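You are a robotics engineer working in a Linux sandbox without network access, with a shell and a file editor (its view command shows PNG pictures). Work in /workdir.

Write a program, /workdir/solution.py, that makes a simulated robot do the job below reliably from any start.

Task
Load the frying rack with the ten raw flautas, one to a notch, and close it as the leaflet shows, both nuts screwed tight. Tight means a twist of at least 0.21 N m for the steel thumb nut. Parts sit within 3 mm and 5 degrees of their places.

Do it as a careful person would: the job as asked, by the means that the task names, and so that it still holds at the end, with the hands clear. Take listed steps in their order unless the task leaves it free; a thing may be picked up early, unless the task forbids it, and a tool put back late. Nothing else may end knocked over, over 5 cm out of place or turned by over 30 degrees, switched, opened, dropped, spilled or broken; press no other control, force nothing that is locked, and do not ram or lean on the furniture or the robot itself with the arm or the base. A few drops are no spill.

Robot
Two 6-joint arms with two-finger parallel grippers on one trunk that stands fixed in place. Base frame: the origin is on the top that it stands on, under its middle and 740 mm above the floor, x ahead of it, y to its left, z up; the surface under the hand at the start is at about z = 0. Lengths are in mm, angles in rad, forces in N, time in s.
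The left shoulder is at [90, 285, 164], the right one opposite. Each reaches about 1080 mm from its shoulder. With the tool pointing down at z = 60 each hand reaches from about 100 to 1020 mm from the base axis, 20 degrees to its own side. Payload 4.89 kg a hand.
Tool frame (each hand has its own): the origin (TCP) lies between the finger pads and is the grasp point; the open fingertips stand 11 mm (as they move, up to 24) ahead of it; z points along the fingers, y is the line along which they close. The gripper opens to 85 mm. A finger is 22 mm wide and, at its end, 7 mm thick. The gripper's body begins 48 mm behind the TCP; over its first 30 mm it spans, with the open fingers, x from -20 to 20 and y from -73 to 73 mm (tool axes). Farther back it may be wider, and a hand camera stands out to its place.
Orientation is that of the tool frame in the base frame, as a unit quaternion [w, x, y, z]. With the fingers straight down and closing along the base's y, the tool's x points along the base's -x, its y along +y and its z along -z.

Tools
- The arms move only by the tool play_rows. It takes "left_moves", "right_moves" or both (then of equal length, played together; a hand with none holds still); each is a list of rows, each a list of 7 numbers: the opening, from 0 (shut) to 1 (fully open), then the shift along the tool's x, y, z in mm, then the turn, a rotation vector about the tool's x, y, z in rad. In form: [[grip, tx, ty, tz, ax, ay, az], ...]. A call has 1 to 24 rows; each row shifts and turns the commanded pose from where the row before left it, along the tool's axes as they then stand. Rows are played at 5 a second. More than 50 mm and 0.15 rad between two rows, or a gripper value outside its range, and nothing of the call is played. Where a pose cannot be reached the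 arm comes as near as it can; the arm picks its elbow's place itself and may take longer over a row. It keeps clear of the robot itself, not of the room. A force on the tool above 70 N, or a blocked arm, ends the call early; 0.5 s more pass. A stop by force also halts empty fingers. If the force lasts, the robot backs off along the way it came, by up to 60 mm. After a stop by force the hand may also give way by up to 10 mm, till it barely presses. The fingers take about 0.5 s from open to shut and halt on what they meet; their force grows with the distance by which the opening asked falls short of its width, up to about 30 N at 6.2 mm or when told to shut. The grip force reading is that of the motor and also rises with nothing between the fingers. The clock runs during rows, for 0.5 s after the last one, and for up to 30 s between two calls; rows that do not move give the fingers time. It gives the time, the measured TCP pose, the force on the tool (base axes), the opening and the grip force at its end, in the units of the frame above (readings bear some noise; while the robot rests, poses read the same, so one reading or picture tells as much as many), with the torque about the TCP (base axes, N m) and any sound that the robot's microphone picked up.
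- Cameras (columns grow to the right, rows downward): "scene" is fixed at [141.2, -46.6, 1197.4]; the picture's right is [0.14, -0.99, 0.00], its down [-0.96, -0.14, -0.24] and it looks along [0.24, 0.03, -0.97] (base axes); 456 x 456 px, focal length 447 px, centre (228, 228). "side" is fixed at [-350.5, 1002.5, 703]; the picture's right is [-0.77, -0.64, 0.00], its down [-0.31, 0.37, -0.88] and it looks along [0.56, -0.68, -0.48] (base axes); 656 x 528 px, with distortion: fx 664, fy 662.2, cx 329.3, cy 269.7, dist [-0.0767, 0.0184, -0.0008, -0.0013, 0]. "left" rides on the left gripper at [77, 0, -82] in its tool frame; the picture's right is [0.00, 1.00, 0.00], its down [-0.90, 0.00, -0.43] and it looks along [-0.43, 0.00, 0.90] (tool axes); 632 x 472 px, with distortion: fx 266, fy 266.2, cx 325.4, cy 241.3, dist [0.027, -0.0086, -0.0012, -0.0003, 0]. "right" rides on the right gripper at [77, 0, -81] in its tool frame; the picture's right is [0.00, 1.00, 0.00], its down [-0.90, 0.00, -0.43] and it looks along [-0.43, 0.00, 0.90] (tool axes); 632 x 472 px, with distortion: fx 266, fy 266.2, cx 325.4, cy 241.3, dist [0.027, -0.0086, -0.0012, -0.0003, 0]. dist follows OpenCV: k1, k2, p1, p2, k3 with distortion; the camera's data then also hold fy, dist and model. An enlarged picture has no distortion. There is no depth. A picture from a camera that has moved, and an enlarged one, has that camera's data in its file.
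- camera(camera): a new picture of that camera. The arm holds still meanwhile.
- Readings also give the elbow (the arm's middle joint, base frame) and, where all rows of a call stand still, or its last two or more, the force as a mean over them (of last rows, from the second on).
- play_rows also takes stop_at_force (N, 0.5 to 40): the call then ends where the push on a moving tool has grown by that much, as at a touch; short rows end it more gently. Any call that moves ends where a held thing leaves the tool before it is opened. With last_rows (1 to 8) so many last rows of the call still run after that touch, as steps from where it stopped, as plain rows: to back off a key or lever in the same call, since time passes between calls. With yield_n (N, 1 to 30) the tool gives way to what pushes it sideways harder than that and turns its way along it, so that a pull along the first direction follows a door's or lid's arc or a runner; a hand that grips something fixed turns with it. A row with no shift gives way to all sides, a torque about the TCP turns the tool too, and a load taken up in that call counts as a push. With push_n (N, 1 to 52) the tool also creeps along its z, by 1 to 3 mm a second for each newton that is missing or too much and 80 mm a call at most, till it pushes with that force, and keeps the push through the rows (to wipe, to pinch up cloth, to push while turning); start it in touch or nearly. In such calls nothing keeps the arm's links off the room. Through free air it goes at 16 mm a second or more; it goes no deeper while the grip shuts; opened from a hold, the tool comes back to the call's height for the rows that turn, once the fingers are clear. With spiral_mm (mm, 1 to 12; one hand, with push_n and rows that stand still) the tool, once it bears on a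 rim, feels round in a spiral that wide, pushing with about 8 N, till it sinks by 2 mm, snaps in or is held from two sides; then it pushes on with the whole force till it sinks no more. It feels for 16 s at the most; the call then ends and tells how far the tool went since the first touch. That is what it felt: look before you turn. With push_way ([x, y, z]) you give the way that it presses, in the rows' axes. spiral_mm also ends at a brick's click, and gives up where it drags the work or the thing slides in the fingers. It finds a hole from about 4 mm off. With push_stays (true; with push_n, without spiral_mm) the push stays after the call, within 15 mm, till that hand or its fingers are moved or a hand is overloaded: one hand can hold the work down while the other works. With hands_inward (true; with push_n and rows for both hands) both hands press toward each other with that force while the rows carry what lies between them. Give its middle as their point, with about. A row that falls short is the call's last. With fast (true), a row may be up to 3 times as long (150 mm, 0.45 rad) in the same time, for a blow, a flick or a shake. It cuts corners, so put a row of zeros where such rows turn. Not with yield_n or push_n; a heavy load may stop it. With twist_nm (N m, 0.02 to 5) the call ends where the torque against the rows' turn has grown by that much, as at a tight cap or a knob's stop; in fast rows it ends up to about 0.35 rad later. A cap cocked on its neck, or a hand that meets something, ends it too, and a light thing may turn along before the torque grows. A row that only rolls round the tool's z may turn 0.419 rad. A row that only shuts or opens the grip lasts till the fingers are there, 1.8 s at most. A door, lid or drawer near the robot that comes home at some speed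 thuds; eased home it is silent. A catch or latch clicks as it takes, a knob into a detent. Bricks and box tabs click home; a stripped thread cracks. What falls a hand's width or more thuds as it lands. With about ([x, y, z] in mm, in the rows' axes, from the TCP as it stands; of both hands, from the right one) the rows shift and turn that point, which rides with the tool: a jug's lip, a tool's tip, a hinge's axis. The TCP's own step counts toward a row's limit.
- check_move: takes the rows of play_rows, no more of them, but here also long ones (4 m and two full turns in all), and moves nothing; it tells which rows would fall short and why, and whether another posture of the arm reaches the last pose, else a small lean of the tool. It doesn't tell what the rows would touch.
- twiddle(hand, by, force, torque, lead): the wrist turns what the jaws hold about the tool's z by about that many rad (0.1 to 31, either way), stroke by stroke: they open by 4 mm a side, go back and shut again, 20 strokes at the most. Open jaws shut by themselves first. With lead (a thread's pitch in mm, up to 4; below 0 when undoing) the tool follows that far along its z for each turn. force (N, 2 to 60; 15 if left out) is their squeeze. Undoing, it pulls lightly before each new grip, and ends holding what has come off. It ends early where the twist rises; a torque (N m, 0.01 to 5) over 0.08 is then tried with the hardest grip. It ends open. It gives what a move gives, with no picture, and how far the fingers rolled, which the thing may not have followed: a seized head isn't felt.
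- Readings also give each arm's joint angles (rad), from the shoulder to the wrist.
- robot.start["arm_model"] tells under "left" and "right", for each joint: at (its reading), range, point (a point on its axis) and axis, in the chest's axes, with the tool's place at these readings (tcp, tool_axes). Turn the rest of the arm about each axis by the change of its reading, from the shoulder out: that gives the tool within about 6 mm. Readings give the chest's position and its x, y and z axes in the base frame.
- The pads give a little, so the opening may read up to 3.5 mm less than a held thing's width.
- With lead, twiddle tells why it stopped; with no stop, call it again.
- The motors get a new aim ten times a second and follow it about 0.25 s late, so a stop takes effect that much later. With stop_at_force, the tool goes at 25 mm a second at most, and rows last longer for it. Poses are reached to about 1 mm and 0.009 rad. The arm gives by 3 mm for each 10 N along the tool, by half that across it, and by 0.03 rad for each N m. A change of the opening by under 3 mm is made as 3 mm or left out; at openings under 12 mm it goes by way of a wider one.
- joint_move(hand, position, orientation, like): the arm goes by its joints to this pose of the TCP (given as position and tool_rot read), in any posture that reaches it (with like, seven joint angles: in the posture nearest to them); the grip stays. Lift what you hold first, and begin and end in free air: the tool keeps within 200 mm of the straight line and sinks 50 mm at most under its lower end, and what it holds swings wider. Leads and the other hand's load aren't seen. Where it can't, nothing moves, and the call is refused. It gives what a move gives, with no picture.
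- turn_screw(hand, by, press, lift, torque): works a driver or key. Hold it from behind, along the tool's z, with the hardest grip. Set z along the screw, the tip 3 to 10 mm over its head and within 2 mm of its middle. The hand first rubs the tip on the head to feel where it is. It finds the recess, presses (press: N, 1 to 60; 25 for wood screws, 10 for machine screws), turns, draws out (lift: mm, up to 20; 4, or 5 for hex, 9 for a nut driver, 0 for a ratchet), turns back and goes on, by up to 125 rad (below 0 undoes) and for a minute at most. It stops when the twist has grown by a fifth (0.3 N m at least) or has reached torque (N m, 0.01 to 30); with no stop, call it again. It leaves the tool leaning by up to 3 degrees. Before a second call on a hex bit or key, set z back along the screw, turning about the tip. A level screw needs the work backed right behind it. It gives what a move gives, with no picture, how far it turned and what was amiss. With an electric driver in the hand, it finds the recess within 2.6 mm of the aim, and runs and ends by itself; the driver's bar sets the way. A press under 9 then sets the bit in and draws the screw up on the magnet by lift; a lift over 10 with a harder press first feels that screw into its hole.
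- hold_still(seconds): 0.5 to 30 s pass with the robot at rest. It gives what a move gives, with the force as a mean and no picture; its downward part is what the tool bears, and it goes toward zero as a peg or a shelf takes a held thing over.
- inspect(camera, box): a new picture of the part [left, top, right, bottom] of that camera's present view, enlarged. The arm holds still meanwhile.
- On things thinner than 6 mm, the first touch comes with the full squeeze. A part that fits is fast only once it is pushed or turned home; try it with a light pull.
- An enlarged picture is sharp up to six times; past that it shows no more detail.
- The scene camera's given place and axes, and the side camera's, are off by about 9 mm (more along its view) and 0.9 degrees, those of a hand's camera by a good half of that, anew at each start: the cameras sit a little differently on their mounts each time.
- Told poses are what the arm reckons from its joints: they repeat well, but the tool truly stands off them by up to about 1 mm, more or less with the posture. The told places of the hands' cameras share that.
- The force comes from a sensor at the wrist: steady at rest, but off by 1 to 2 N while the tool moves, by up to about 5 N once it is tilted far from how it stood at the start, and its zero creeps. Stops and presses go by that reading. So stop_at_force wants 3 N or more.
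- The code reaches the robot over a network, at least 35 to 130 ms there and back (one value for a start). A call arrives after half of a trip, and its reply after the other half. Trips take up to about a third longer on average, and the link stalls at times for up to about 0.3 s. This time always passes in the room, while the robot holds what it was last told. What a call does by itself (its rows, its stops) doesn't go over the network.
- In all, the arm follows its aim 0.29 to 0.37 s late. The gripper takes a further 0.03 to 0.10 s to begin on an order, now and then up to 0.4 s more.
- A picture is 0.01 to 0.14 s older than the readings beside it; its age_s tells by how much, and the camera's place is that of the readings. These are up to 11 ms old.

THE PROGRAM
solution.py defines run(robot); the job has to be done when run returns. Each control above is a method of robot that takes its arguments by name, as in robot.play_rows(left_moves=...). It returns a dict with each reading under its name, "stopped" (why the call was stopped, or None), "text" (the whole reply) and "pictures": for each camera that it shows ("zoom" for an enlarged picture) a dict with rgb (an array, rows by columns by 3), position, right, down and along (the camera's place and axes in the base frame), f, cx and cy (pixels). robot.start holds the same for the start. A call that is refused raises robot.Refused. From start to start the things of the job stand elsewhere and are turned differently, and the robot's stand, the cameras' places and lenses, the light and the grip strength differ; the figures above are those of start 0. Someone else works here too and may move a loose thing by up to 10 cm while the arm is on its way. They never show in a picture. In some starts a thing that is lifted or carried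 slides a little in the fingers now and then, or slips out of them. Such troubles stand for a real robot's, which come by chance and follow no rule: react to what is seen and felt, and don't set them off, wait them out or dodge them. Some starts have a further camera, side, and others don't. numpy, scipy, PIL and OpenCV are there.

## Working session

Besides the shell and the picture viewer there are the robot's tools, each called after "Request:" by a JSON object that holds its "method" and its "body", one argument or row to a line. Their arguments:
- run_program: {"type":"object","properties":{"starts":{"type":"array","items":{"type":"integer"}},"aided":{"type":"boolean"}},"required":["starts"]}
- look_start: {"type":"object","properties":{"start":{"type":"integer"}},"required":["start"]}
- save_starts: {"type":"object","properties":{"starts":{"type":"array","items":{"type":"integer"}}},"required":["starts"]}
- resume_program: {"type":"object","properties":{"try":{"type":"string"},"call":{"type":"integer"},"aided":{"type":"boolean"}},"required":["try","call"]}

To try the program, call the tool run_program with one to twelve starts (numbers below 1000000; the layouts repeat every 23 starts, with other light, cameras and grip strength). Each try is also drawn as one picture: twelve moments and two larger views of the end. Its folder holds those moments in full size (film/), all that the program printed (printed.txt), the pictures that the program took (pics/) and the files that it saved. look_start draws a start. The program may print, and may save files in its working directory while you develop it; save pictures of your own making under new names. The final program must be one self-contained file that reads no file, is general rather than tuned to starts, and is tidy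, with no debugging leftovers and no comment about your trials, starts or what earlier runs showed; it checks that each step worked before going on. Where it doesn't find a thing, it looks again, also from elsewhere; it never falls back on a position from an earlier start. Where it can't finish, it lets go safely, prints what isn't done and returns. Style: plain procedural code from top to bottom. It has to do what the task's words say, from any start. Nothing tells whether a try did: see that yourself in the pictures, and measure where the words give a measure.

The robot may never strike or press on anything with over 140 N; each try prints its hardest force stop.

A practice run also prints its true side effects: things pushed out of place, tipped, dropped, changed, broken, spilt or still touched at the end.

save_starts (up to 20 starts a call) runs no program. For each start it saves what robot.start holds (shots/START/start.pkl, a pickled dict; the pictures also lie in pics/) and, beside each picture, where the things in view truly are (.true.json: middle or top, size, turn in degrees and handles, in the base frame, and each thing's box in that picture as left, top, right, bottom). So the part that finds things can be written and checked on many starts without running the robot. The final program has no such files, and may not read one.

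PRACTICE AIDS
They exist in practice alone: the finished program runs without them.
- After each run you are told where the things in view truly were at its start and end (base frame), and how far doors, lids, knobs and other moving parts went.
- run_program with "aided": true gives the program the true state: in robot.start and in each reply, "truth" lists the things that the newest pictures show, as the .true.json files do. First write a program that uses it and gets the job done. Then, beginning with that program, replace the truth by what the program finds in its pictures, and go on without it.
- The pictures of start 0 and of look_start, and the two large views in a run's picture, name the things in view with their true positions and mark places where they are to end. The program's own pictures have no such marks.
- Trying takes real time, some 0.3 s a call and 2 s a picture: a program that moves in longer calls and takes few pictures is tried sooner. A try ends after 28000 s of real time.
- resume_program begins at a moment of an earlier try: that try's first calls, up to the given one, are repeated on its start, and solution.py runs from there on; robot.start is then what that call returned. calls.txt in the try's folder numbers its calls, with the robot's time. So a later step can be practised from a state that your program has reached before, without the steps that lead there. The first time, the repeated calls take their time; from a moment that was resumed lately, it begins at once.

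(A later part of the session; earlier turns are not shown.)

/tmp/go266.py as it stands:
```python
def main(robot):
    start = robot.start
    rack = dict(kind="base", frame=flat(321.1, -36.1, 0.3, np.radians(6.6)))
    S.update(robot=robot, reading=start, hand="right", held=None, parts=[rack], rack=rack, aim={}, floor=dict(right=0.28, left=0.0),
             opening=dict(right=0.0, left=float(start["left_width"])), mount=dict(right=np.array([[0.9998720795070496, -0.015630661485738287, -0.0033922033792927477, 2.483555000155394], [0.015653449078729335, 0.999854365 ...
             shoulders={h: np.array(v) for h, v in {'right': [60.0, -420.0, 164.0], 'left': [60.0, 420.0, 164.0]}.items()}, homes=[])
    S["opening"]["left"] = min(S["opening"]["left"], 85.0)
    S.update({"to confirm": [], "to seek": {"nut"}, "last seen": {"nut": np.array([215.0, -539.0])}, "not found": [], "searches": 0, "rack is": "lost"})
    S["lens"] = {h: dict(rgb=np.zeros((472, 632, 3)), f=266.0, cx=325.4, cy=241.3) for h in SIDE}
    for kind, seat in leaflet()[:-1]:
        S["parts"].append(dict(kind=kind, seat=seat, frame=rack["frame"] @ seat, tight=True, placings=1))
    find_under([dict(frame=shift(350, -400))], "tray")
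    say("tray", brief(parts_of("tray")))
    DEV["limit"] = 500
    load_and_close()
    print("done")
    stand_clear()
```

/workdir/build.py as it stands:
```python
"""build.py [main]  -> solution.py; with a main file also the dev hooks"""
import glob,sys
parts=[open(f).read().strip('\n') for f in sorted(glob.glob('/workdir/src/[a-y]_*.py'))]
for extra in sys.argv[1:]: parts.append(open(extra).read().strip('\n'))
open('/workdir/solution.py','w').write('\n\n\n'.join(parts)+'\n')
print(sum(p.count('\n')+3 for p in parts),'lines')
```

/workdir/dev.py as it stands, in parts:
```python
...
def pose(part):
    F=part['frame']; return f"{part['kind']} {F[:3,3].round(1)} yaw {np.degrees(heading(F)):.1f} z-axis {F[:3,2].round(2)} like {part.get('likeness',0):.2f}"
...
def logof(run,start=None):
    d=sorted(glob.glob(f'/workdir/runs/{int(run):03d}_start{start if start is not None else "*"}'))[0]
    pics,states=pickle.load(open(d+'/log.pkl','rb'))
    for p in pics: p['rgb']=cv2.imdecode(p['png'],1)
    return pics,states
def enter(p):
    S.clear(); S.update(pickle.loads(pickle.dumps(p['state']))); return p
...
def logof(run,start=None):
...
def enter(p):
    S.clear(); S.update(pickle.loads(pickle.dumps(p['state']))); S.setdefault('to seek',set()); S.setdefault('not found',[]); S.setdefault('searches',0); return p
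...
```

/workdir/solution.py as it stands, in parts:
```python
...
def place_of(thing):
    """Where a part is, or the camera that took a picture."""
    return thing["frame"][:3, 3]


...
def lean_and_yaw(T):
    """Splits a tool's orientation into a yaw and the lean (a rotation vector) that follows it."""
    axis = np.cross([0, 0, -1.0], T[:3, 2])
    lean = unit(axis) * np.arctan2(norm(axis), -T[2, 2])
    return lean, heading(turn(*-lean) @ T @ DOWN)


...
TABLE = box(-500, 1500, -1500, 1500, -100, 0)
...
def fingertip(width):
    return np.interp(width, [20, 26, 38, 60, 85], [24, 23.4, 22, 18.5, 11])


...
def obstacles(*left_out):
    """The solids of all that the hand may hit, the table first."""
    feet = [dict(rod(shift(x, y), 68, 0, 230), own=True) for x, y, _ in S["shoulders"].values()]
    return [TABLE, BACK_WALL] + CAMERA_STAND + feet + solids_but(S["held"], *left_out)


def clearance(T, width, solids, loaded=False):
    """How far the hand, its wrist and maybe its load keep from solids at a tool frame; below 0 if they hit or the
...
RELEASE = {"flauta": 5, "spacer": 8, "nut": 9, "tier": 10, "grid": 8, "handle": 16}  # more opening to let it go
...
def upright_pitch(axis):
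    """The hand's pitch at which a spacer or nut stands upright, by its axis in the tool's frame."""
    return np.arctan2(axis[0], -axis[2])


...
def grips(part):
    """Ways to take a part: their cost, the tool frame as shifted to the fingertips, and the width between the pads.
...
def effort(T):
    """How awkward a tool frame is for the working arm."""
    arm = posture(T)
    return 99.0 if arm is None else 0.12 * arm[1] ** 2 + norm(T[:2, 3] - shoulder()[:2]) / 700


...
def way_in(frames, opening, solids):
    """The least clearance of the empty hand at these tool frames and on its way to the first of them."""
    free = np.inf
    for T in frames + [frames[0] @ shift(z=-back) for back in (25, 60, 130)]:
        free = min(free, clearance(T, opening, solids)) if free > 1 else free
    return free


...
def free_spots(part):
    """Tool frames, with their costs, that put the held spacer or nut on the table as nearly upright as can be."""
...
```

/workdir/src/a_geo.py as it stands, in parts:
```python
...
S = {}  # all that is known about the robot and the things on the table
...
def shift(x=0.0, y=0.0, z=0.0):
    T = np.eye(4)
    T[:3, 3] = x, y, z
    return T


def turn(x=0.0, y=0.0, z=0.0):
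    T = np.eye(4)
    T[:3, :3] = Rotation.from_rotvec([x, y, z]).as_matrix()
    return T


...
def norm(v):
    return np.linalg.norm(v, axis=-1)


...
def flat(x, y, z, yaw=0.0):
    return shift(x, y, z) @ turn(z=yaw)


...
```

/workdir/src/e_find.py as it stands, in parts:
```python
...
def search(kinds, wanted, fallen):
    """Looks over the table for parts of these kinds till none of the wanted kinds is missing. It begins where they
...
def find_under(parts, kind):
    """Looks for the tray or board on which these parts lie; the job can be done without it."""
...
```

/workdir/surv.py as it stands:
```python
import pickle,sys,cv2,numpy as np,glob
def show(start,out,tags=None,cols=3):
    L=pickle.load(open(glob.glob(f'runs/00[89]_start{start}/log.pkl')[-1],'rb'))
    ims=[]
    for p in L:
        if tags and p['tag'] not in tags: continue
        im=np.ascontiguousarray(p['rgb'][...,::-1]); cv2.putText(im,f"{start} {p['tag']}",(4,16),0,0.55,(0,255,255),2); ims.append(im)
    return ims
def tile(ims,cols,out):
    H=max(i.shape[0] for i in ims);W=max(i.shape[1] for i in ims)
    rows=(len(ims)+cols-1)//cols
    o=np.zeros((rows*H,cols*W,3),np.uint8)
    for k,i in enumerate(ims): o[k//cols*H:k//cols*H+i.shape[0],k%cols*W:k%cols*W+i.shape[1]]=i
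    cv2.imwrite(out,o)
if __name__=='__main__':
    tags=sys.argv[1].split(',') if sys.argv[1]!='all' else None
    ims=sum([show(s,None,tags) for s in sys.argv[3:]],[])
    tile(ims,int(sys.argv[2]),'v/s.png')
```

```bash
cd /workdir; grep -v "travel\|set_opening" runs/060_start266/log.txt | cut -c1-210 | head -90; cat > sheet1.py <<'E'
import glob,re,sys
from PIL import Image,ImageDraw
fs=sorted(glob.glob('runs/%s/pics/*_zoom.png'%sys.argv[1]),key=lambda f:int(re.search(r'/(\d+)_zoom',f).group(1)))
fs=fs[-int(sys.argv[2]):]
W=330;H=250
im=Image.new('RGB',(W*6,H*((len(fs)+5)//6)))
for i,f in enumerate(fs):
    p=Image.open(f).convert('RGB');p.thumbnail((W,H))
    ImageDraw.Draw(p).text((3,3),f.split('/')[-1],fill=(255,0,0))
    im.paste(p,((i%6)*W,(i//6)*H))
im.save('o.png')
E
python3 sheet1.py 060_start266 18
```

```text
[4 t=2046 w=2143]  look_at -> pic0 [ 350. -400.    0.]
[4 t=2046 w=2144]  candidates -> tray 0: [ 363. -395.    1.]0.82 [ 364. -460.   -1.]0.29 [ 401. -395.    2.]0.20
[4 t=2046 w=2144]  tray [tray[ 362.6 -395.1    0. ] yaw-0.0 z[0. 0. 1.] L0.82]
[4 t=2046 w=2144]  ==== FILL nut [122.    0.  108.5]
[4 t=2046 w=2144]  find_rack
[8 t=2051 w=2149]    look_at -> pic1 [321.1 -36.1   0. ]
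[8 t=2051 w=2168]    candidates -> base 0: [322. -38.  -1.]0.70 [343. -35.  -1.]0.50 [363. -33.  -1.]0.49 [363. -33.  -1.]0.49 [302. -40.  -1.]0.47 [281. -42.  -0.]0.45
[8 t=2051 w=2168]  find_rack -> base[321.8 -37.7   0. ] yaw6.7 z[0. 0. 1.] L0.00
[8 t=2051 w=2168]  ==== FILL nut [122.    0.  108.5]
[12 t=2071 w=2188]  look_at -> pic2 [ 215. -539.    0.]
[12 t=2071 w=2190]  candidates -> nut 0: [ 202. -541.    5.]0.47 [ 203. -541.   13.]0.45 [ 203. -540.   14.]0.43 [ 194. -539.   15.]0.36
[16 t=2077 w=2198]  look_at -> pic3 [ 204.1  -540.58    5.7 ]
[16 t=2077 w=2199]  candidates -> nut -8.303443378408787: [ 204. -542.   14.]0.45 [ 199. -539.    6.]0.37 [ 203. -542.   15.]0.36 [ 204. -542.   14.]0.33 [ 196. -548.   12.]0.26
[16 t=2077 w=2199]  candidates -> nut 21.696556621591213: [ 204. -542.   16.]0.46 [ 204. -542.   15.]0.45 [ 204. -541.   13.]0.33 [ 202. -532.   13.]0.32 [ 204. -540.    9.]0.31
[16 t=2077 w=2204]  note nut[ 204.1 -540.6    5.7] yaw-0.3 z[ 0.32  0.01 -0.95] L0.79 -> True ['nut[ 204.2 -540.5   11.8] yaw0.4 z[-0.34  0.02  0.94] L0.57', 'nut[ 204.2 -540.4   11.8] yaw0.7 z[-0.35  0.01  0.9
[18 t=2082 w=2209]  choose_grip -> right [nut[ 204.2 -540.4   11.8] yaw0.8 z[ 0.34 -0.   -0.94] L0.73, T[ 213.  -540.5   29.7] yaw-0.00 lean[0.  0.5], 27]
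[21 t=2086 w=2212]  refit -> True [pic4] nut[ 203.5 -540.6    8.7] yaw1.4 z[ 0.33  0.01 -0.94] L0.87
[22 t=2091 w=2216]  feel -> False at [ 234.4 -540.1   65.6] F[-2.  -1.2  0.8] M[ 0.14 -0.32 -0.08] w42.1 g0.0 err[ 0.27  0.6  -0.39]
[23 t=2091 w=2217]  refit -> True [pic4, pic5] nut[ 203.3 -540.6    7.9] yaw1.4 z[ 0.33  0.01 -0.94] L0.81
[25 t=2096 w=2221]  feel -> False at [ 212.5 -540.1   25.6] F[-1.6 -1.3  0.9] M[ 0.13 -0.26 -0.08] w42.1 g0.1 err[ 0.36  0.52 -0.2 ]
[27 t=2099 w=2225]  set_down
[28 t=2099 w=2226]    look_in_hand -> True pic6 [-0.05 -0.02 20.69] rot[-743.    0.  669.] kept 0.79 slid 0.80 [ 0.29 -0.02 20.34]
[32 t=2110 w=2245]    feel -> False at [ 190.  -200.2   34.2] F[-1.8 -2.  -0.3] M[ 0.19 -0.19  0.26] w26.1 g44.9 err[-0.23  0.   -0.96]
[33 t=2112 w=2249]    feel -> True at [ 190.2 -200.1   27.1] F[-1.9 -2.3  0. ] M[ 0.18 -0.24  0.27] w26.1 g45.0 err[-0.03  0.1   1.94]
[35 t=2115 w=2252]  ==== FILL nut [122.    0.  108.5]
[37 t=2116 w=2254]  choose_grip -> right [nut[ 200.  -209.9   11.6] yaw-134.9 z[ 0.71 -0.71  0.  ] L0.81, T[ 210.1 -220.    25.3] yaw-0.78 lean[0.64 0.64], 27]
[40 t=2121 w=2258]  refit -> True [pic7] nut[ 198.  -208.3   11.9] yaw-135.2 z[ 0.7  -0.71  0.  ] L0.78
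[41 t=2126 w=2262]  feel -> False at [ 232.9 -242.9   53.5] F[-2.  -0.4 -0.1] M[ 0.03 -0.16 -0.14] w42.1 g0.1 err[-0.01  0.54 -0.02]
[42 t=2126 w=2263]  refit -> True [pic7, pic8] nut[ 197.2 -207.6   10.7] yaw-135.4 z[ 0.7  -0.71  0.  ] L0.75
[44 t=2130 w=2267]  feel -> False at [ 207.  -217.3   24.5] F[-2.3 -0.4 -0.1] M[ 0.04 -0.21 -0.15] w42.1 g0.0 err[-0.27  0.55  0.18]
[46 t=2133 w=2271]  set_down
[47 t=2133 w=2272]    look_in_hand -> True pic9 [-2.13 -0.07 18.93] rot[-615.    0. -788.] kept 0.79 slid 0.88 [-0.98 -0.06 17.44]
[53 t=2144 w=2289]    feel -> False at [ 436.9 -184.9   33.7] F[-2.5 -0.9 -0.7] M[ 0.05 -0.28  0.13] w25.7 g45.0 err[0.23 0.03 0.09]
[54 t=2147 w=2293]    feel -> True at [ 436.6 -184.8   25.8] F[-2.3 -0.8  0.4] M[ 0.06 -0.28  0.1 ] w25.7 g44.7 err[-0.07  0.13  2.19]
[56 t=2150 w=2297]  ==== FILL nut [122.    0.  108.5]
[58 t=2151 w=2298]  choose_grip -> right [nut[ 449.9 -184.9   12.2] yaw-0.1 z[0. 0. 1.] L0.75, T[ 449.9 -184.9   32.5] yaw0.26 lean[ 0. -0.], 27]
[61 t=2154 w=2301]  refit -> True [pic10] nut[ 448.3 -185.2   13.1] yaw-0.1 z[0. 0. 1.] L0.82
[62 t=2159 w=2305]  feel -> False at [ 447.6 -185.5   77.5] F[-1.4 -0.5  0.6] M[ 0.04 -0.22  0.02] w42.1 g0.0 err[-0.67 -0.34 -0.89]
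[63 t=2159 w=2306]  refit -> True [pic10, pic11] nut[ 448.5 -185.    11.5] yaw-0.3 z[0. 0. 1.] L0.69
[65 t=2164 w=2310]  feel -> False at [ 448.7 -184.9   31.3] F[-1.6 -0.3  0.8] M[ 0.   -0.24  0.01] w42.1 g0.0 err[ 0.21  0.13 -0.5 ]
[68 t=2167 w=2314]  choose_seat -> [F[122.    0.  108.5], 0]
[68 t=2167 w=2314]  put_in F[122.    0.  108.5] 0
[71 t=2169 w=2321]    follow_rack -> pic12 base[320.8 -37.7   0.1] yaw6. L0.73
[71 t=2169 w=2321]    look_in_hand -> True pic12 [ 0.49 -0.12 19.48] rot[    6.    -0. -1000.] kept 0.74 slid 0.80 [ 1.47 -0.09 18.07]
[72 t=2174 w=2326]    feel -> False at [442.3 -23.2 159.7] F[-1.8 -0.4 -0.1] M[ 0.01 -0.25  0.01] w27.7 g45.6 err[-0.12 -0.32 -0.87]
[73 t=2174 w=2330]    follow_rack -> pic13 base[320.6 -37.9  -0.2] yaw6. L0.86
[73 t=2174 w=2331]    look_in_hand -> True pic13 [ 0.58 -0.13 19.15] rot[   11.    -0. -1000.] kept 0.76 slid 0.78 [ 1.19 -0.12 18.32]
[75 t=2179 w=2337]      feel -> False at [442.4 -23.  147.8] F[-1.1 -0.4  0. ] M[ 0.09 -0.24  0.02] w27.7 g44.5 err[ 0.04 -0.19 -0.17]
[76 t=2180 w=2342]      feel -> False at [442.8 -22.9 143.7] F[-1.4 -0.2  0.2] M[ 0.04 -0.27  0.02] w27.7 g44.3 err[ 0.44 -0.09 -0.27]
[77 t=2181 w=2346]      feel -> False at [442.8 -23.2 139.7] F[-0.5  1.8  0.4] M[ 0.13 -0.28  0.02] w27.7 g44.6 err[ 0.44 -0.39  0.23]
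[78 t=2183 w=2352]      feel -> True at [443.  -22.9 135.5] F[-1.1 -0.1  0.2] M[ 0.05 -0.25  0.  ] w27.7 g44.7 err[ 0.64 -0.09  3.03]
[78 t=2183 w=2352]    slide_down -> height 8.0
[78 t=2183 w=2352]  ==== FILL nut [122.    0.  108.5]
[79 t=2246 w=2497]    twiddle {'by': 25, 'force': 15, 'torque': 0.32, 'lead': np.float64(1.25)} {'stopped': None, 'fingers rolled': 18.151, 'strokes': 7} [442.6 -22.6 131.2] [-2.1 -0.4  0.2] [ 0.05 -0.3  -0.03]
[80 t=2251 w=2501]  screw_on -> rise 3.7 stopped False tight None L0.78
[80 t=2251 w=2501]  ==== FILL nut [122.    0.  108.5]
[82 t=2252 w=2505]    follow_rack -> pic14 base[320.6 -37.9  -0.2] yaw6. L0.75
[84 t=2258 w=2510]    feel -> False at [442.3 -22.5 132. ] F[-1.9 -1.   0.7] M[ 0.12 -0.27  0.02] w42.1 g0.0 err[-0.2   0.48  0.32]
[85 t=2320 w=2680]    twiddle {'by': 25, 'force': 15, 'torque': 0.32, 'lead': np.float64(1.25)} {'stopped': None, 'fingers rolled': 18.151, 'strokes': 7} [442.6 -22.8 128.2] [-1.8 -0.9  0.2] [ 0.13 -0.27  0.01]
[86 t=2325 w=2684]  screw_on -> rise 0.4 stopped False tight None L0.86
[86 t=2325 w=2684]  ==== FILL nut [122.    0.  108.5]
[88 t=2326 w=2688]    follow_rack -> pic15 base[320.5 -38.   -0. ] yaw6. L0.86
[90 t=2332 w=2692]    feel -> False at [442.  -23.1 128.2] F[-2.  -0.9  0.8] M[ 0.12 -0.3   0.01] w42.1 g0.1 err[-0.42 -0.21 -0.53]
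[91 t=2358 w=2774]    twiddle {'by': 25, 'force': 15, 'torque': 0.32, 'lead': np.float64(1.25)} {'stopped': 'the twist at the wrist rose to the torque asked for', 'fingers rolled': 3.979, 'strokes': 4} [442.2 -
[92 t=2360 w=2775]  screw_on -> rise 0.6 stopped True tight None L0.86
[92 t=2360 w=2775]  ==== FILL nut [122.    0.  108.5]
[94 t=2361 w=2779]    follow_rack -> pic16 base[320.4 -38.1  -0.2] yaw6. L0.87
[94 t=2361 w=2779]  screw_on -> rise 0.1 stopped True tight True L0.87
[94 t=2361 w=2779]  back_off
[96 t=2366 w=2783]  END base[320.4 -38.1  -0.2] yaw6.8 z[0. 0. 1.] L0.00 
[96 t=2366 w=2783]  END flauta[239.9 -47.8  25.3] yaw96.8 z[0. 0. 1.] L0.00 seated
[96 t=2366 w=2783]  END flauta[280.2 -42.9  25.3] yaw96.8 z[0. 0. 1.] L0.00 seated
[96 t=2366 w=2783]  END flauta[320.4 -38.1  25.3] yaw96.8 z[0. 0. 1.] L0.00 seated
[96 t=2366 w=2783]  END flauta[360.6 -33.3  25.3] yaw96.8 z[0. 0. 1.] L0.00 seated
[96 t=2366 w=2783]  END flauta[400.8 -28.5  25.3] yaw96.8 z[0. 0. 1.] L0.00 seated
[96 t=2366 w=2783]  END spacer[199.2 -52.6  28.3] yaw6.8 z[0. 0. 1.] L0.00 seated
[96 t=2366 w=2783]  END spacer[441.5 -23.6  28.3] yaw6.8 z[0. 0. 1.] L0.00 seated
[96 t=2366 w=2783]  END tier[320.4 -38.1  43.3] yaw6.8 z[0. 0. 1.] L0.00 seated
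[96 t=2366 w=2783]  END flauta[239.9 -47.8  63.3] yaw96.8 z[0. 0. 1.] L0.00 seated
[96 t=2366 w=2783]  END flauta[280.2 -42.9  63.3] yaw96.8 z[0. 0. 1.] L0.00 seated
[96 t=2366 w=2783]  END flauta[320.4 -38.1  63.3] yaw96.8 z[0. 0. 1.] L0.00 seated
[96 t=2366 w=2783]  END flauta[360.6 -33.3  63.3] yaw96.8 z[0. 0. 1.] L0.00 seated
[96 t=2366 w=2783]  END flauta[400.8 -28.5  63.3] yaw96.8 z[0. 0. 1.] L0.00 seated
[96 t=2366 w=2783]  END spacer[199.2 -52.6  66.3] yaw6.8 z[0. 0. 1.] L0.00 seated
[96 t=2366 w=2783]  END spacer[441.5 -23.6  66.3] yaw6.8 z[0. 0. 1.] L0.00 seated
[96 t=2366 w=2783]  END grid[320.4 -38.1  81.3] yaw6.8 z[0. 0. 1.] L0.00 seated
[96 t=2366 w=2783]  END handle[320.4 -38.1  89.3] yaw6.8 z[0. 0. 1.] L0.00 seated
[96 t=2366 w=2783]  END nut[199.2 -52.6 108.3] yaw6.8 z[0. 0. 1.] L0.00 seated
[96 t=2366 w=2783]  END tray[ 362.6 -395.1    0. ] yaw-0.0 z[0. 0. 1.] L0.82 
[96 t=2366 w=2783]  END nut[441.5 -23.6 108.3] yaw21.8 z[0. 0. 1.] L0.69 seated
```

View /workdir/o.png

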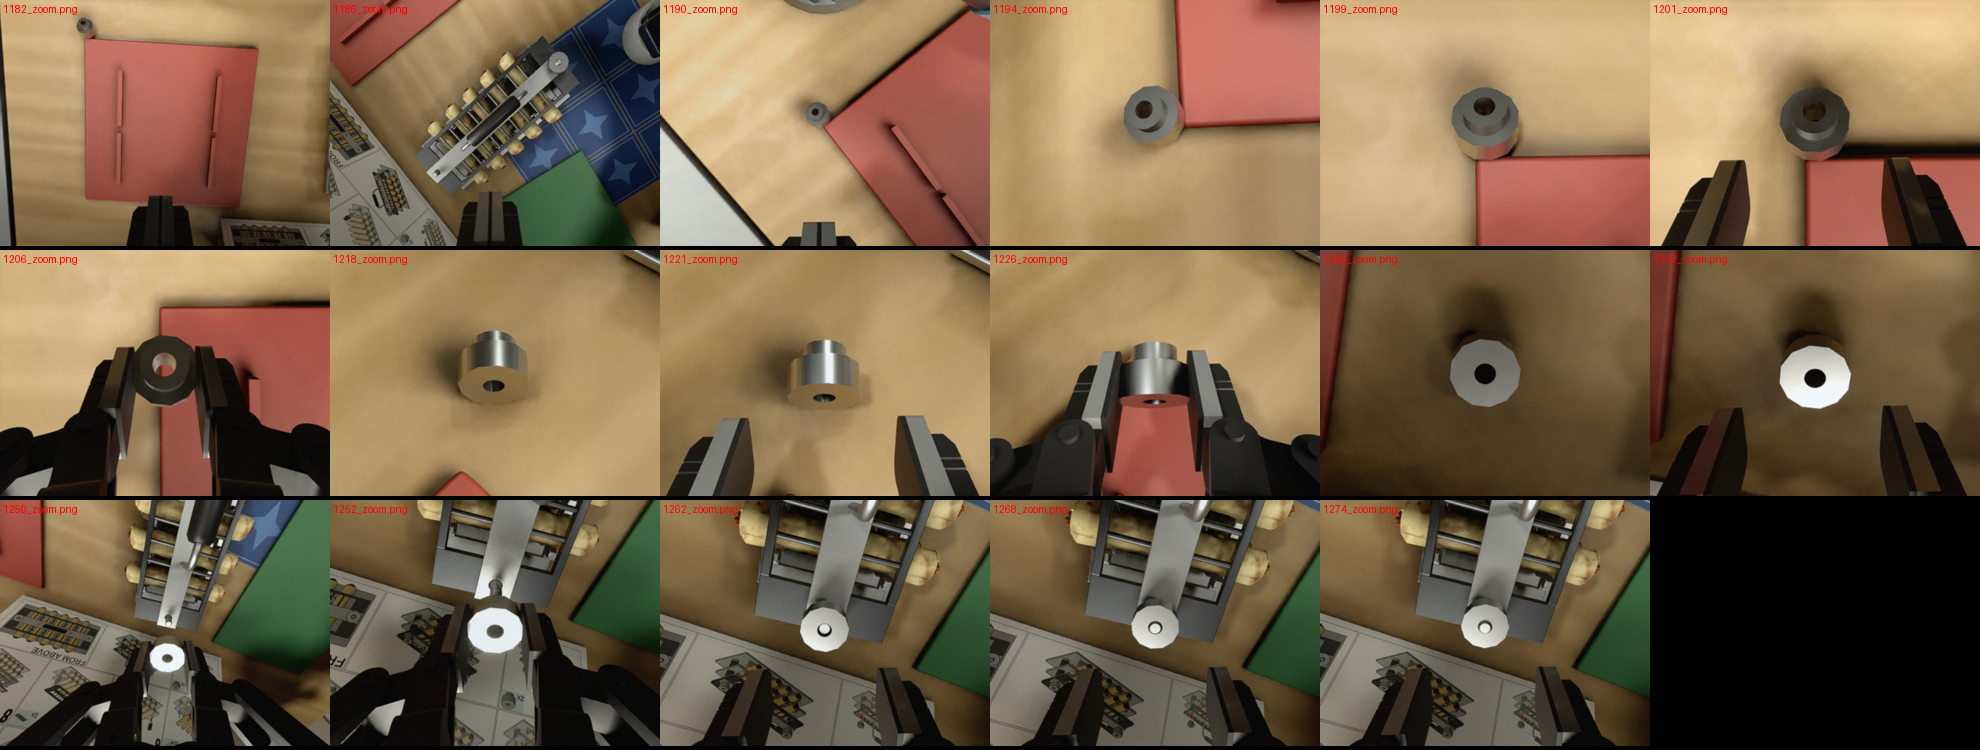

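```bash
cd /workdir; python3 - <<'E'
s=open('/tmp/go266.py').read()
s=s.replace('''    find_under([dict(frame=shift(350, -400))], "tray")
''','''    S["parts"].append(dict(kind="tray", frame=flat(362.6, -395.1, 0, 0)))
    S["parts"].append(dict(kind="nut", askew=True, frame=shift(204.1, -539.7, 11.9) @ turn(y=-0.357)))
    S.update({"to seek": set(), "rack is": "known"})
''').replace('= 500','= 52')
open('/tmp/go266b.py','w').write(s)
E
python3 build.py hooks.py /tmp/go266b.py
```

```text
1982 lines
```

Request:
{"method": "resume_program", "body": {
  "try": "058_start266",
  "call": 1111
}}

```text
start 266: the program ran to its end; ended at 2116 s after 52 calls; force stops 0; side effects: none; picture: runs/061_start266/film.png
truly, at the start (base frame, mm): rack base middle [322.0, -37.0, 59.0], turned -173.0 degrees; raw flauta middle [288.0, 325.0, 20.0], turned -92.0 degrees; raw flauta middle [286.0, 278.0, 20.0], turned -92.0 degrees; raw flauta middle [285.0, 231.0, 20.0], turned -92.0 degrees; raw flauta middle [283.0, 184.0, 20.0], turned -92.0 degrees; raw flauta middle [282.0, 137.0, 20.0], turned -92.0 degrees; dark spacer middle [195.0, -323.0, 15.0], turned -151.0 degrees; dark spacer middle [220.0, -175.0, 15.0], turned 152.0 degrees; raw flauta middle [438.0, 320.0, 20.0], turned -92.0 degrees; raw flauta middle [436.0, 273.0, 20.0], turned -92.0 degrees; raw flauta middle [435.0, 226.0, 20.0], turned -92.0 degrees; raw flauta middle [433.0, 179.0, 20.0], turned -92.0 degrees; raw flauta middle [432.0, 132.0, 20.0], turned -92.0 degrees; dark spacer middle [238.0, -361.0, 23.0], turned -90.0 degrees; dark spacer middle [184.0, -408.0, 15.0], turned -24.0 degrees; notched tier middle [315.0, -395.0, 31.0], turned -90.0 degrees
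truly, at the end (base frame, mm): rack base middle [321.0, -37.0, 59.0], turned -173.0 degrees; raw flauta middle [281.0, -43.0, 26.0], turned -173.0 degrees; raw flauta middle [363.0, -32.0, 26.0], turned -175.0 degrees; raw flauta middle [321.0, -37.0, 26.0], turned -173.0 degrees; raw flauta middle [401.0, -27.0, 64.0], turned -173.0 degrees; raw flauta middle [361.0, -32.0, 64.0], turned -174.0 degrees; raw flauta middle [402.0, -28.0, 26.0], turned -173.0 degrees; raw flauta middle [241.0, -46.0, 64.0], turned -173.0 degrees; raw flauta middle [282.0, -42.0, 64.0], turned -173.0 degrees; raw flauta middle [321.0, -36.0, 64.0], turned -173.0 degrees; raw flauta middle [241.0, -48.0, 26.0], turned -173.0 degrees; dark spacer middle [442.0, -23.0, 67.0], turned 13.0 degrees; notched tier middle [321.0, -38.0, 55.0], turned 7.0 degrees; cover grid middle [321.0, -38.0, 86.0], turned 7.0 degrees; rack handle middle [322.0, -37.0, 132.0], turned 7.0 degrees; steel thumb nut middle [200.0, -52.0, 105.0], turned 90.0 degrees
Trying again: the nut is the other way up
Trying again: the nut isn't where it was
Trying again: the nut is the other way up
^^^^
  File "solution.py", line 490, in clear_way
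    elif passes(*way, goal):
         ~~~~~~^^^^^^^^^^^^
  File "solution.py", line 469, in passes
    return not rows or not any("fall short" in key for key in call("check_move", **{S["hand"] + "_moves": rows}))
                                                              ~~~~^^^^^^^^^^^^^^^^^^^^^^^^^^^^^^^^^^^^^^^^^^^^^^
  File "solution.py", line 1907, in call
    if DEV["calls"] > DEV.get("limit", 1600): raise RuntimeError("call limit")
                                              ^^^^^^^^^^^^^^^^^^^^^^^^^^^^^^^^
RuntimeError: call limit
```

```bash
cd /workdir; d=$(ls -d runs/06*_start266 | tail -1); echo $d; cat $d/printed.txt | head -5; grep -v "travel\|set_opening\|END\|feel" $d/log.txt | cut -c1-200 | head -32; python3 build.py; diff clean_v1.py solution.py
```

```text
runs/061_start266
Trying again: the nut is the other way up
Trying again: the nut isn't where it was
Trying again: the nut is the other way up
^^^^
  File "solution.py", line 490, in clear_way
[0 t=2044 w=1]  tray [tray[ 362.6 -395.1    0. ] yaw0.0 z[0. 0. 1.] L0.00]
[0 t=2044 w=1]  ==== FILL nut [122.    0.  108.5]
[2 t=2046 w=3]  choose_grip -> right [nut[ 204.1 -539.7   11.9] yaw0.0 z[-0.35  0.    0.94] L0.00, T[ 209.5 -539.7   29.4] yaw-0.00 lean[0.  0.3], 27]
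[5 t=2048 w=5]  refit -> True [pic0] nut[ 203.7 -540.3    9.1] yaw0.5 z[-0.34 -0.01  0.94] L0.73
[5 t=2048 w=6]  back_off
[7 t=2050 w=7]  ==== FILL nut [122.    0.  108.5]
[8 t=2050 w=8]  choose_grip -> right [nut[ 203.7 -540.3    8.9] yaw0.7 z[ 0.33  0.01 -0.94] L0.82, T[ 209.1 -540.1   27.7] yaw-3.11 lean[-0.01  0.3 ], 27]
[11 t=2056 w=14]  refit -> True [pic1] nut[ 203.7 -540.2    8.6] yaw0.6 z[ 0.33  0.01 -0.94] L0.90
[13 t=2061 w=18]  refit -> True [pic1, pic2] nut[ 203.3 -540.2    8. ] yaw0.6 z[ 0.33  0.01 -0.94] L0.88
[17 t=2069 w=25]  set_down
[18 t=2069 w=26]    look_in_hand -> True pic3 [ 0.44 -0.08 19.02] rot[595.   0. 803.] kept 0.87 slid 0.88 [ 1.14 -0.04 18.24]
[25 t=2082 w=48]  ==== FILL nut [122.    0.  108.5]
[29 t=2083 w=50]  choose_grip -> right [nut[ 204.1 -540.8   12.2] yaw2.3 z[ 0.  0. -1.] L0.88, T[ 215.9 -540.8   31.8] yaw0.00 lean[0.  0.9], 27]
[33 t=2090 w=56]  refit -> True [pic4] nut[ 206.2 -541.2   12.3] yaw2.3 z[ 0.  0. -1.] L0.36
[35 t=2095 w=60]  refit -> False [pic4, pic5] nut[ 206.2 -541.2   12.3] yaw2.3 z[ 0.  0. -1.] L0.36
[35 t=2095 w=60]  forget nut[ 206.2 -541.2   12.3] yaw2.3 z[ 0.  0. -1.] L0.36
[35 t=2095 w=60]  back_off
[37 t=2097 w=62]  ==== FILL nut [122.    0.  108.5]
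[41 t=2099 w=65]  look_at -> pic6 [ 206.19 -541.21    0.  ]
[41 t=2099 w=69]  candidates -> nut 0: [ 205. -540.   15.]0.41 [ 204. -541.    6.]0.41 [ 204. -541.   14.]0.39 [ 197. -541.   14.]0.31
[45 t=2105 w=74]  look_at -> pic7 [ 206.46 -541.06   12.67]
[45 t=2105 w=76]  candidates -> nut -1.326632148805146: [ 207. -541.   13.]0.43 [ 207. -543.   17.]0.43 [ 204. -552.   15.]0.35 [ 202. -539.    5.]0.33 [ 200. -541.   15.]0.32 [ 207. -541.   13.]0.31 
[45 t=2105 w=77]  candidates -> nut 28.673367851194854: [ 207. -543.   17.]0.43 [ 207. -542.   14.]0.35 [ 202. -539.    6.]0.34 [ 206. -544.   17.]0.32
[45 t=2105 w=81]  note nut[ 206.5 -541.1   12.7] yaw-160.7 z[-0.68  0.04  0.73] L0.56 -> True ['nut[ 207.1 -540.7   11.7] yaw0.2 z[-0.39  0.    0.92] L0.61', 'nut[ 207.1 -540.7   11.7] yaw0.5 z[-0.4  
[46 t=2105 w=84]  choose_grip -> right [nut[ 207.1 -540.7   11.6] yaw-173.5 z[-0.4  -0.    0.92] L0.61, T[ 215.8 -540.6   27.9] yaw0.00 lean[-0.   0.5], 27]
[49 t=2113 w=88]  refit -> True [pic8] nut[ 206.4 -540.9    9.8] yaw-173.3 z[-0.4  -0.01  0.92] L0.67
[49 t=2113 w=88]  back_off
[51 t=2115 w=90]  ==== FILL nut [122.    0.  108.5]
[52 t=2115 w=91]  choose_grip -> right [nut[ 206.4 -541.     9.4] yaw-173.1 z[ 0.39  0.01 -0.92] L0.87, T[ 215.1 -540.7   27.9] yaw0.02 lean[-0.01  0.5 ], 27]
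[53 t=2115 w=91]  Traceback (most recent call last):
  File "solution.py", line 1951, in run
    main(robot) if "main" in globals() else _run(robot)
1863 lines
1373a1374,1382
> def turned_over(nut, pictures, slack):
>     """Whether the pictures suit a nut better with its collar on the other side of its head; it is then noted so."""
>     other = fitted(dict(nut, frame=nut["frame"] @ turn(x=np.pi)), pictures, slack, solids_but(nut))
>     if other["likeness"] <= nut["likeness"]:
>         return False
>     nut.update(other)
>     return True
> 
> 
1390a1400,1401
>         if kind == "nut" and turned_over(part, pictures, slack):
>             raise Setback("the nut is the other way up")
```

```bash
cd /workdir; cmp solution.py clean_v1.py | head -1; tail -3 solution.py; cat > sd.py <<'E'
exec(open('dev.py').read())
pics,states=logof(61,266)
p=enter(pics[3]); part=S['held']; kind='nut'
print(pose(part),part['in hand'],upright_pitch(part['in hand'][:3,2]))
things=obstacles()[1:]
opts=sorted(free_spots(part),key=lambda o:o[0]); print(len(opts),sum(o[0]<50 for o in opts))
n=0;t=time.time();stat=[]
for c,T in [o for o in opts if o[0]<50][::12]:
    width=part['width']+RELEASE[kind]
    a=clearance(T,width,[TABLE]); b=clearance(T,width,things,True)
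    q=dict(part,frame=T@part['in hand']); ways=grips(q); least=min(w[0] for w in ways)
    fr=[tips@shift(z=-fingertip(w)) for cost,tips,w in ways if cost<least+0.2]
    print('%.2f'%c,T[:3,3].round(),np.round(lean_and_yaw(T)[1],2),lean_and_yaw(T)[0].round(2),'table %.2f things %.1f'%(a,b),place_of(q)[2].round(1),q['frame'][:3,2].round(2),'least %.2f'%least,[(round(way_in([F],42,things),1),round(effort(F),2)) for F in fr][:3])
    n+=1
    if n>25: break
E
python3 sd.py; sed -n 309,380p solution.py
```

```text
solution.py clean_v1.py differ: byte 66992, line 1374
    except GiveUp as why:
        print("Stopped, as %s. Not yet in place: %s." % (why, ", ".join(kind for kind, _ in steps_left())))
    stand_clear()
nut [ 234.2 -539.2  103.6] yaw 1.7 z-axis [ 0.32  0.01 -0.95] like 0.88 [[ 0.8   0.    0.6   0.5 ]
 [ 0.    1.    0.    0.  ]
 [-0.6   0.    0.8  19.46]
 [ 0.    0.    0.    1.  ]] 2.5016314210521773
360 293
2.54 [ 341. -185.   25.] 0.0 [0.   0.93 0.  ] table 2.87 things -3.1 13.8 [-1.  0. -0.] least 3.57 [(-99.0, 99.0), (-99.0, np.float64(1.33)), (-99.0, 99.0)]
2.64 [ 350. -169.   25.] 1.57 [-0.93  0.    0.  ] table 2.87 things -13.4 13.8 [-0. -1. -0.] least 3.57 [(np.float64(23.2), np.float64(0.64)), (np.float64(17.0), np.float64(0.61)), (np.float64(11.4), np.float64(0.93))]
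2.73 [ 386. -174.   25.] 0.79 [-0.66  0.66  0.  ] table 2.87 things -4.4 13.8 [-0.71 -0.71 -0.  ] least 3.57 [(-99.0, 99.0), (-99.0, 99.0), (-99.0, 99.0)]
2.76 [ 411. -171.   25.] -0.79 [0.66 0.66 0.  ] table 2.87 things -15.1 13.8 [-0.71  0.71 -0.  ] least 3.57 [(np.float64(-34.4), np.float64(0.89)), (np.float64(-22.2), np.float64(0.86)), (np.float64(-16.6), np.float64(0.87))]
2.80 [ 236. -196.   25.] -0.79 [0.66 0.66 0.  ] table 2.87 things 9.7 13.8 [-0.71  0.71 -0.  ] least 3.57 [(np.float64(-10.6), np.float64(0.54)), (np.float64(-31.9), np.float64(0.51)), (np.float64(-4.3), np.float64(0.84))]
2.84 [ 416. -185.   25.] 0.0 [0.   0.93 0.  ] table 2.87 things -70.0 13.8 [-1.  0. -0.] least 3.57 [(-99.0, np.float64(1.51)), (-99.0, np.float64(1.52)), (np.float64(15.7), np.float64(0.59))]
2.92 [ 311. -149.   25.] 0.79 [-0.66  0.66  0.  ] table 2.87 things -10.7 13.8 [-0.71 -0.71 -0.  ] least 3.57 [(-99.0, 99.0), (-99.0, 99.0), (-99.0, 99.0)]
3.02 [ 425. -169.   25.] 1.57 [-0.93  0.    0.  ] table 2.87 things -10.4 13.8 [-0. -1. -0.] least 3.57 [(np.float64(23.2), np.float64(0.76)), (np.float64(17.0), np.float64(0.73)), (np.float64(11.4), np.float64(0.99))]
3.12 [ 466. -160.   25.] 0.0 [0.   0.93 0.  ] table 2.87 things -114.5 13.8 [-1.  0. -0.] least 3.57 [(np.float64(-4.3), np.float64(1.59)), (np.float64(-6.2), np.float64(1.61)), (np.float64(-0.6), np.float64(0.67))]
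3.29 [ 261. -171.   25.] -0.79 [0.66 0.66 0.  ] table 2.87 things 21.1 13.8 [-0.71  0.71 -0.  ] least 3.57 [(np.float64(-10.3), np.float64(0.6)), (np.float64(-28.3), np.float64(0.57)), (np.float64(-9.7), np.float64(0.87))]
3.43 [ 334. -185.   25.] 3.14 [-0.   -0.93 -0.  ] table 2.87 things 10.0 13.8 [ 1. -0. -0.] least 3.57 [(np.float64(-17.0), np.float64(0.55)), (np.float64(-39.9), np.float64(0.55)), (-99.0, 99.0)]
3.61 [ 284. -160.   25.] 3.14 [-0.   -0.93 -0.  ] table 2.87 things -10.1 13.8 [ 1. -0. -0.] least 3.57 [(np.float64(-6.0), np.float64(0.52)), (np.float64(-4.8), np.float64(0.52)), (np.float64(-8.8), np.float64(1.53))]
3.82 [ 441. -135.   25.] 0.0 [0.   0.93 0.  ] table 2.87 things -92.2 13.8 [-1.  0. -0.] least 3.57 [(np.float64(-10.1), np.float64(1.53)), (np.float64(-10.8), np.float64(1.54)), (np.float64(-10.0), np.float64(0.67))]
3.88 [ 311. -221.   25.] -0.79 [0.66 0.66 0.  ] table 2.87 things 4.5 13.8 [-0.71  0.71 -0.  ] least 3.57 [(np.float64(-4.7), np.float64(0.67)), (np.float64(-8.6), np.float64(0.63)), (np.float64(-3.4), np.float64(0.76))]
3.94 [ 286. -221.   25.] -0.79 [0.66 0.66 0.  ] table 2.87 things 4.5 13.8 [-0.71  0.71 -0.  ] least 3.57 [(np.float64(-2.3), np.float64(0.61)), (np.float64(-8.0), np.float64(0.58)), (np.float64(0.6), np.float64(0.76))]
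4.03 [ 386. -199.   25.] 0.79 [-0.66  0.66  0.  ] table 2.87 things 7.2 13.8 [-0.71 -0.71 -0.  ] least 3.57 [(-99.0, 99.0), (-99.0, 99.0), (-99.0, 99.0)]
4.08 [ 366. -135.   25.] 0.0 [0.   0.93 0.  ] table 2.87 things -25.4 13.8 [-1.  0. -0.] least 3.57 [(np.float64(-10.9), np.float64(1.35)), (np.float64(-11.0), np.float64(1.37)), (np.float64(-11.4), np.float64(0.61))]
4.15 [ 416. -210.   25.] 0.0 [0.   0.93 0.  ] table 2.87 things -70.0 13.8 [-1.  0. -0.] least 3.57 [(-99.0, np.float64(1.54)), (-99.0, np.float64(1.55)), (-99.0, np.float64(0.57))]
4.28 [ 441. -210.   25.] 0.0 [0.   0.93 0.  ] table 2.87 things -92.2 13.8 [-1.  0. -0.] least 3.57 [(-99.0, np.float64(1.59)), (-99.0, np.float64(1.6)), (np.float64(3.0), np.float64(0.6))]
4.36 [ 475. -144.   25.] 1.57 [-0.93  0.    0.  ] table 2.87 things -10.7 13.8 [-0. -1. -0.] least 3.57 [(np.float64(-8.5), np.float64(0.88)), (np.float64(-11.1), np.float64(0.85)), (np.float64(-2.8), np.float64(1.03))]
4.46 [ 341. -135.   25.] 0.0 [0.   0.93 0.  ] table 2.87 things -11.1 13.8 [-1.  0. -0.] least 3.57 [(np.float64(-10.5), np.float64(1.29)), (np.float64(-11.0), np.float64(1.3)), (np.float64(-10.7), np.float64(0.6))]
4.60 [ 475. -194.   25.] 1.57 [-0.93  0.    0.  ] table 2.87 things -8.8 13.8 [-0. -1. -0.] least 3.57 [(np.float64(-8.5), np.float64(0.8)), (np.float64(-11.1), np.float64(0.77)), (np.float64(-2.8), np.float64(1.06))]
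4.79 [ 311. -124.   25.] 0.79 [-0.66  0.66  0.  ] table 2.87 things -10.7 13.8 [-0.71 -0.71 -0.  ] least 3.57 [(-99.0, 99.0), (-99.0, 99.0), (-99.0, 99.0)]
5.14 [ 464. -221.   25.] -2.36 [ 0.66 -0.66  0.  ] table 2.87 things 4.5 13.8 [ 0.71  0.71 -0.  ] least 3.57 [(np.float64(-75.2), np.float64(0.69)), (np.float64(-94.2), np.float64(0.69)), (np.float64(-54.8), np.float64(1.6))]
5.45 [ 284. -135.   25.] 3.14 [-0.   -0.93 -0.  ] table 2.87 things -11.4 13.8 [ 1. -0. -0.] least 3.57 [(np.float64(-10.9), np.float64(0.55)), (np.float64(-9.5), np.float64(0.55)), (np.float64(-9.9), np.float64(1.53))]


def fingertip(width):
    return np.interp(width, [20, 26, 38, 60, 85], [24, 23.4, 22, 18.5, 11])


def fingers(width):
    """The gripper as far as its camera sees it, in the tool's frame."""
    tip, y = fingertip(width), width / 2
    steps = [(11, y, y + 7, tip - 7, tip), (11, y, y + 13.5, tip - 28, tip - 7), (11, y, y + 19, tip - 37, tip - 28),
             (20, 7, y + 30, tip - 48, tip - 37), (20, 7, y / 2 + 46, -40, tip - 48), (20, 7, y / 4 + 62, -75, -40)]
    return [box(-x, x, s * y0, s * y1, z0, z1) for x, y0, y1, z0, z1 in steps for s in (-1, 1)]


def skin(solids, step):
    """Points all over the surface of solids."""
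    points = []
    for solid in solids:
        half = solid["half"]
        p = np.stack(np.meshgrid(*[np.linspace(-h, h, int(2 * h / step) + 2) for h in half]), -1).reshape(-1, 3)
        p = p[(abs(p) > half - 0.01).any(1)]
        if solid["round"]:
            p[:, :2] = unit(p[:, :2]) * abs(p[:, :2]).max(1)[:, None]
        points.append(apply(solid["frame"], p))
    return np.concatenate(points)


@functools.lru_cache(None)
def hand_skin(width):
    palm = [box(-30, 30, -40, 40, -95, -48)]
    body = [rod(np.eye(4), 42, -200, -95), box(62, 102, -22, 22, -112, -77), box(30, 80, -16, 16, -126, -100)]
    return np.concatenate([skin(fingers(width)[:6], 4), skin(fingers(width)[6:] + palm, 6), skin(body, 11)])


@functools.lru_cache(None)
def kind_skin(kind):
    return skin(SHAPES[kind], 5 if kind in ("spacer", "nut", "flauta") else 9)


def part_skin(part):
    return apply(part["frame"], kind_skin(part["kind"]))


def gap(points, solids, most=30.0):
    """The least distance between points and solids, up to most."""
    tree = cKDTree(points) if len(solids) > 12 else None
    for solid in solids:
        near = points
        if tree and norm(solid["half"]) < 200:
            near = points[tree.query_ball_point(solid["frame"][:3, 3], max(norm(solid["half"]) + most, 0))]
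        if len(near):
            most = min(most, distance(solid, near).min())
    return most


def obstacles(*left_out):
    """The solids of all that the hand may hit, the table first."""
    feet = [dict(rod(shift(x, y), 68, 0, 230), own=True) for x, y, _ in S["shoulders"].values()]
    return [TABLE, BACK_WALL] + CAMERA_STAND + feet + solids_but(S["held"], *left_out)


def clearance(T, width, solids, loaded=False):
    """How far the hand, its wrist and maybe its load keep from solids at a tool frame; below 0 if they hit or the
    arm can't get there."""
    arm, points = posture(T), hand_skin(round(width))
    if arm is None:
        return -99.0
    if loaded and S["held"]:
        points = np.concatenate([points, apply(S["held"]["in hand"], kind_skin(S["held"]["kind"]))])
    return min(gap(apply(T, points), solids), gap(arm[2], [s for s in solids if "own" not in s], 92.0) - 62)
```

```bash
cd /workdir; cat > backs.py <<'E'
import glob,re,numpy as np
tot=0
for f in sorted(glob.glob('runs/0[3-6]*_start*/log.txt')):
    if int(f[5:8])<38: continue
    last=None;seq=[]
    L=open(f).read().splitlines()
    for i,l in enumerate(L):
        m=re.search(r'refit -> True \[pic\d+, pic\d+\] (\w+)\[([^]]*)\]',l)
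        if m: last=(m.group(1),np.array(m.group(2).split(),float))
        if re.search(r'\] +set_down$',l) and last:
            tot+=1
            for l2 in L[i:i+14]:
                m=re.search(r'feel -> \w+ at \[([^]]*)\]',l2)
                if m:
                    d=np.linalg.norm((np.array(m.group(1).split(),float)-last[1])[:2])
                    if d<30: print(f[5:-8],l.split(']')[0],last[0],round(d))
                    break
print(tot)
E
python3 backs.py
```

```text
038_start208 [490 t=780 w=1076 spacer 12
038_start208 [511 t=810 w=1114 spacer 12
038_start208 [532 t=840 w=1158 spacer 13
038_start208 [553 t=870 w=1201 spacer 13
038_start208 [574 t=899 w=1242 spacer 12
038_start208 [595 t=929 w=1285 spacer 12
038_start208 [616 t=959 w=1326 spacer 12
038_start208 [638 t=988 w=1366 spacer 12
038_start215 [523 t=803 w=1092 spacer 1
038_start215 [775 t=1316 w=2071 nut 12
044_start231 [510 t=796 w=1230 spacer 12
044_start231 [531 t=825 w=1271 spacer 12
044_start231 [552 t=854 w=1313 spacer 12
044_start231 [573 t=883 w=1353 spacer 13
044_start231 [594 t=913 w=1394 spacer 13
044_start231 [615 t=942 w=1433 spacer 13
044_start240 [296 t=430 w=710 tier 2
061_start266 [17 t=2069 w=25 nut 6
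162
```

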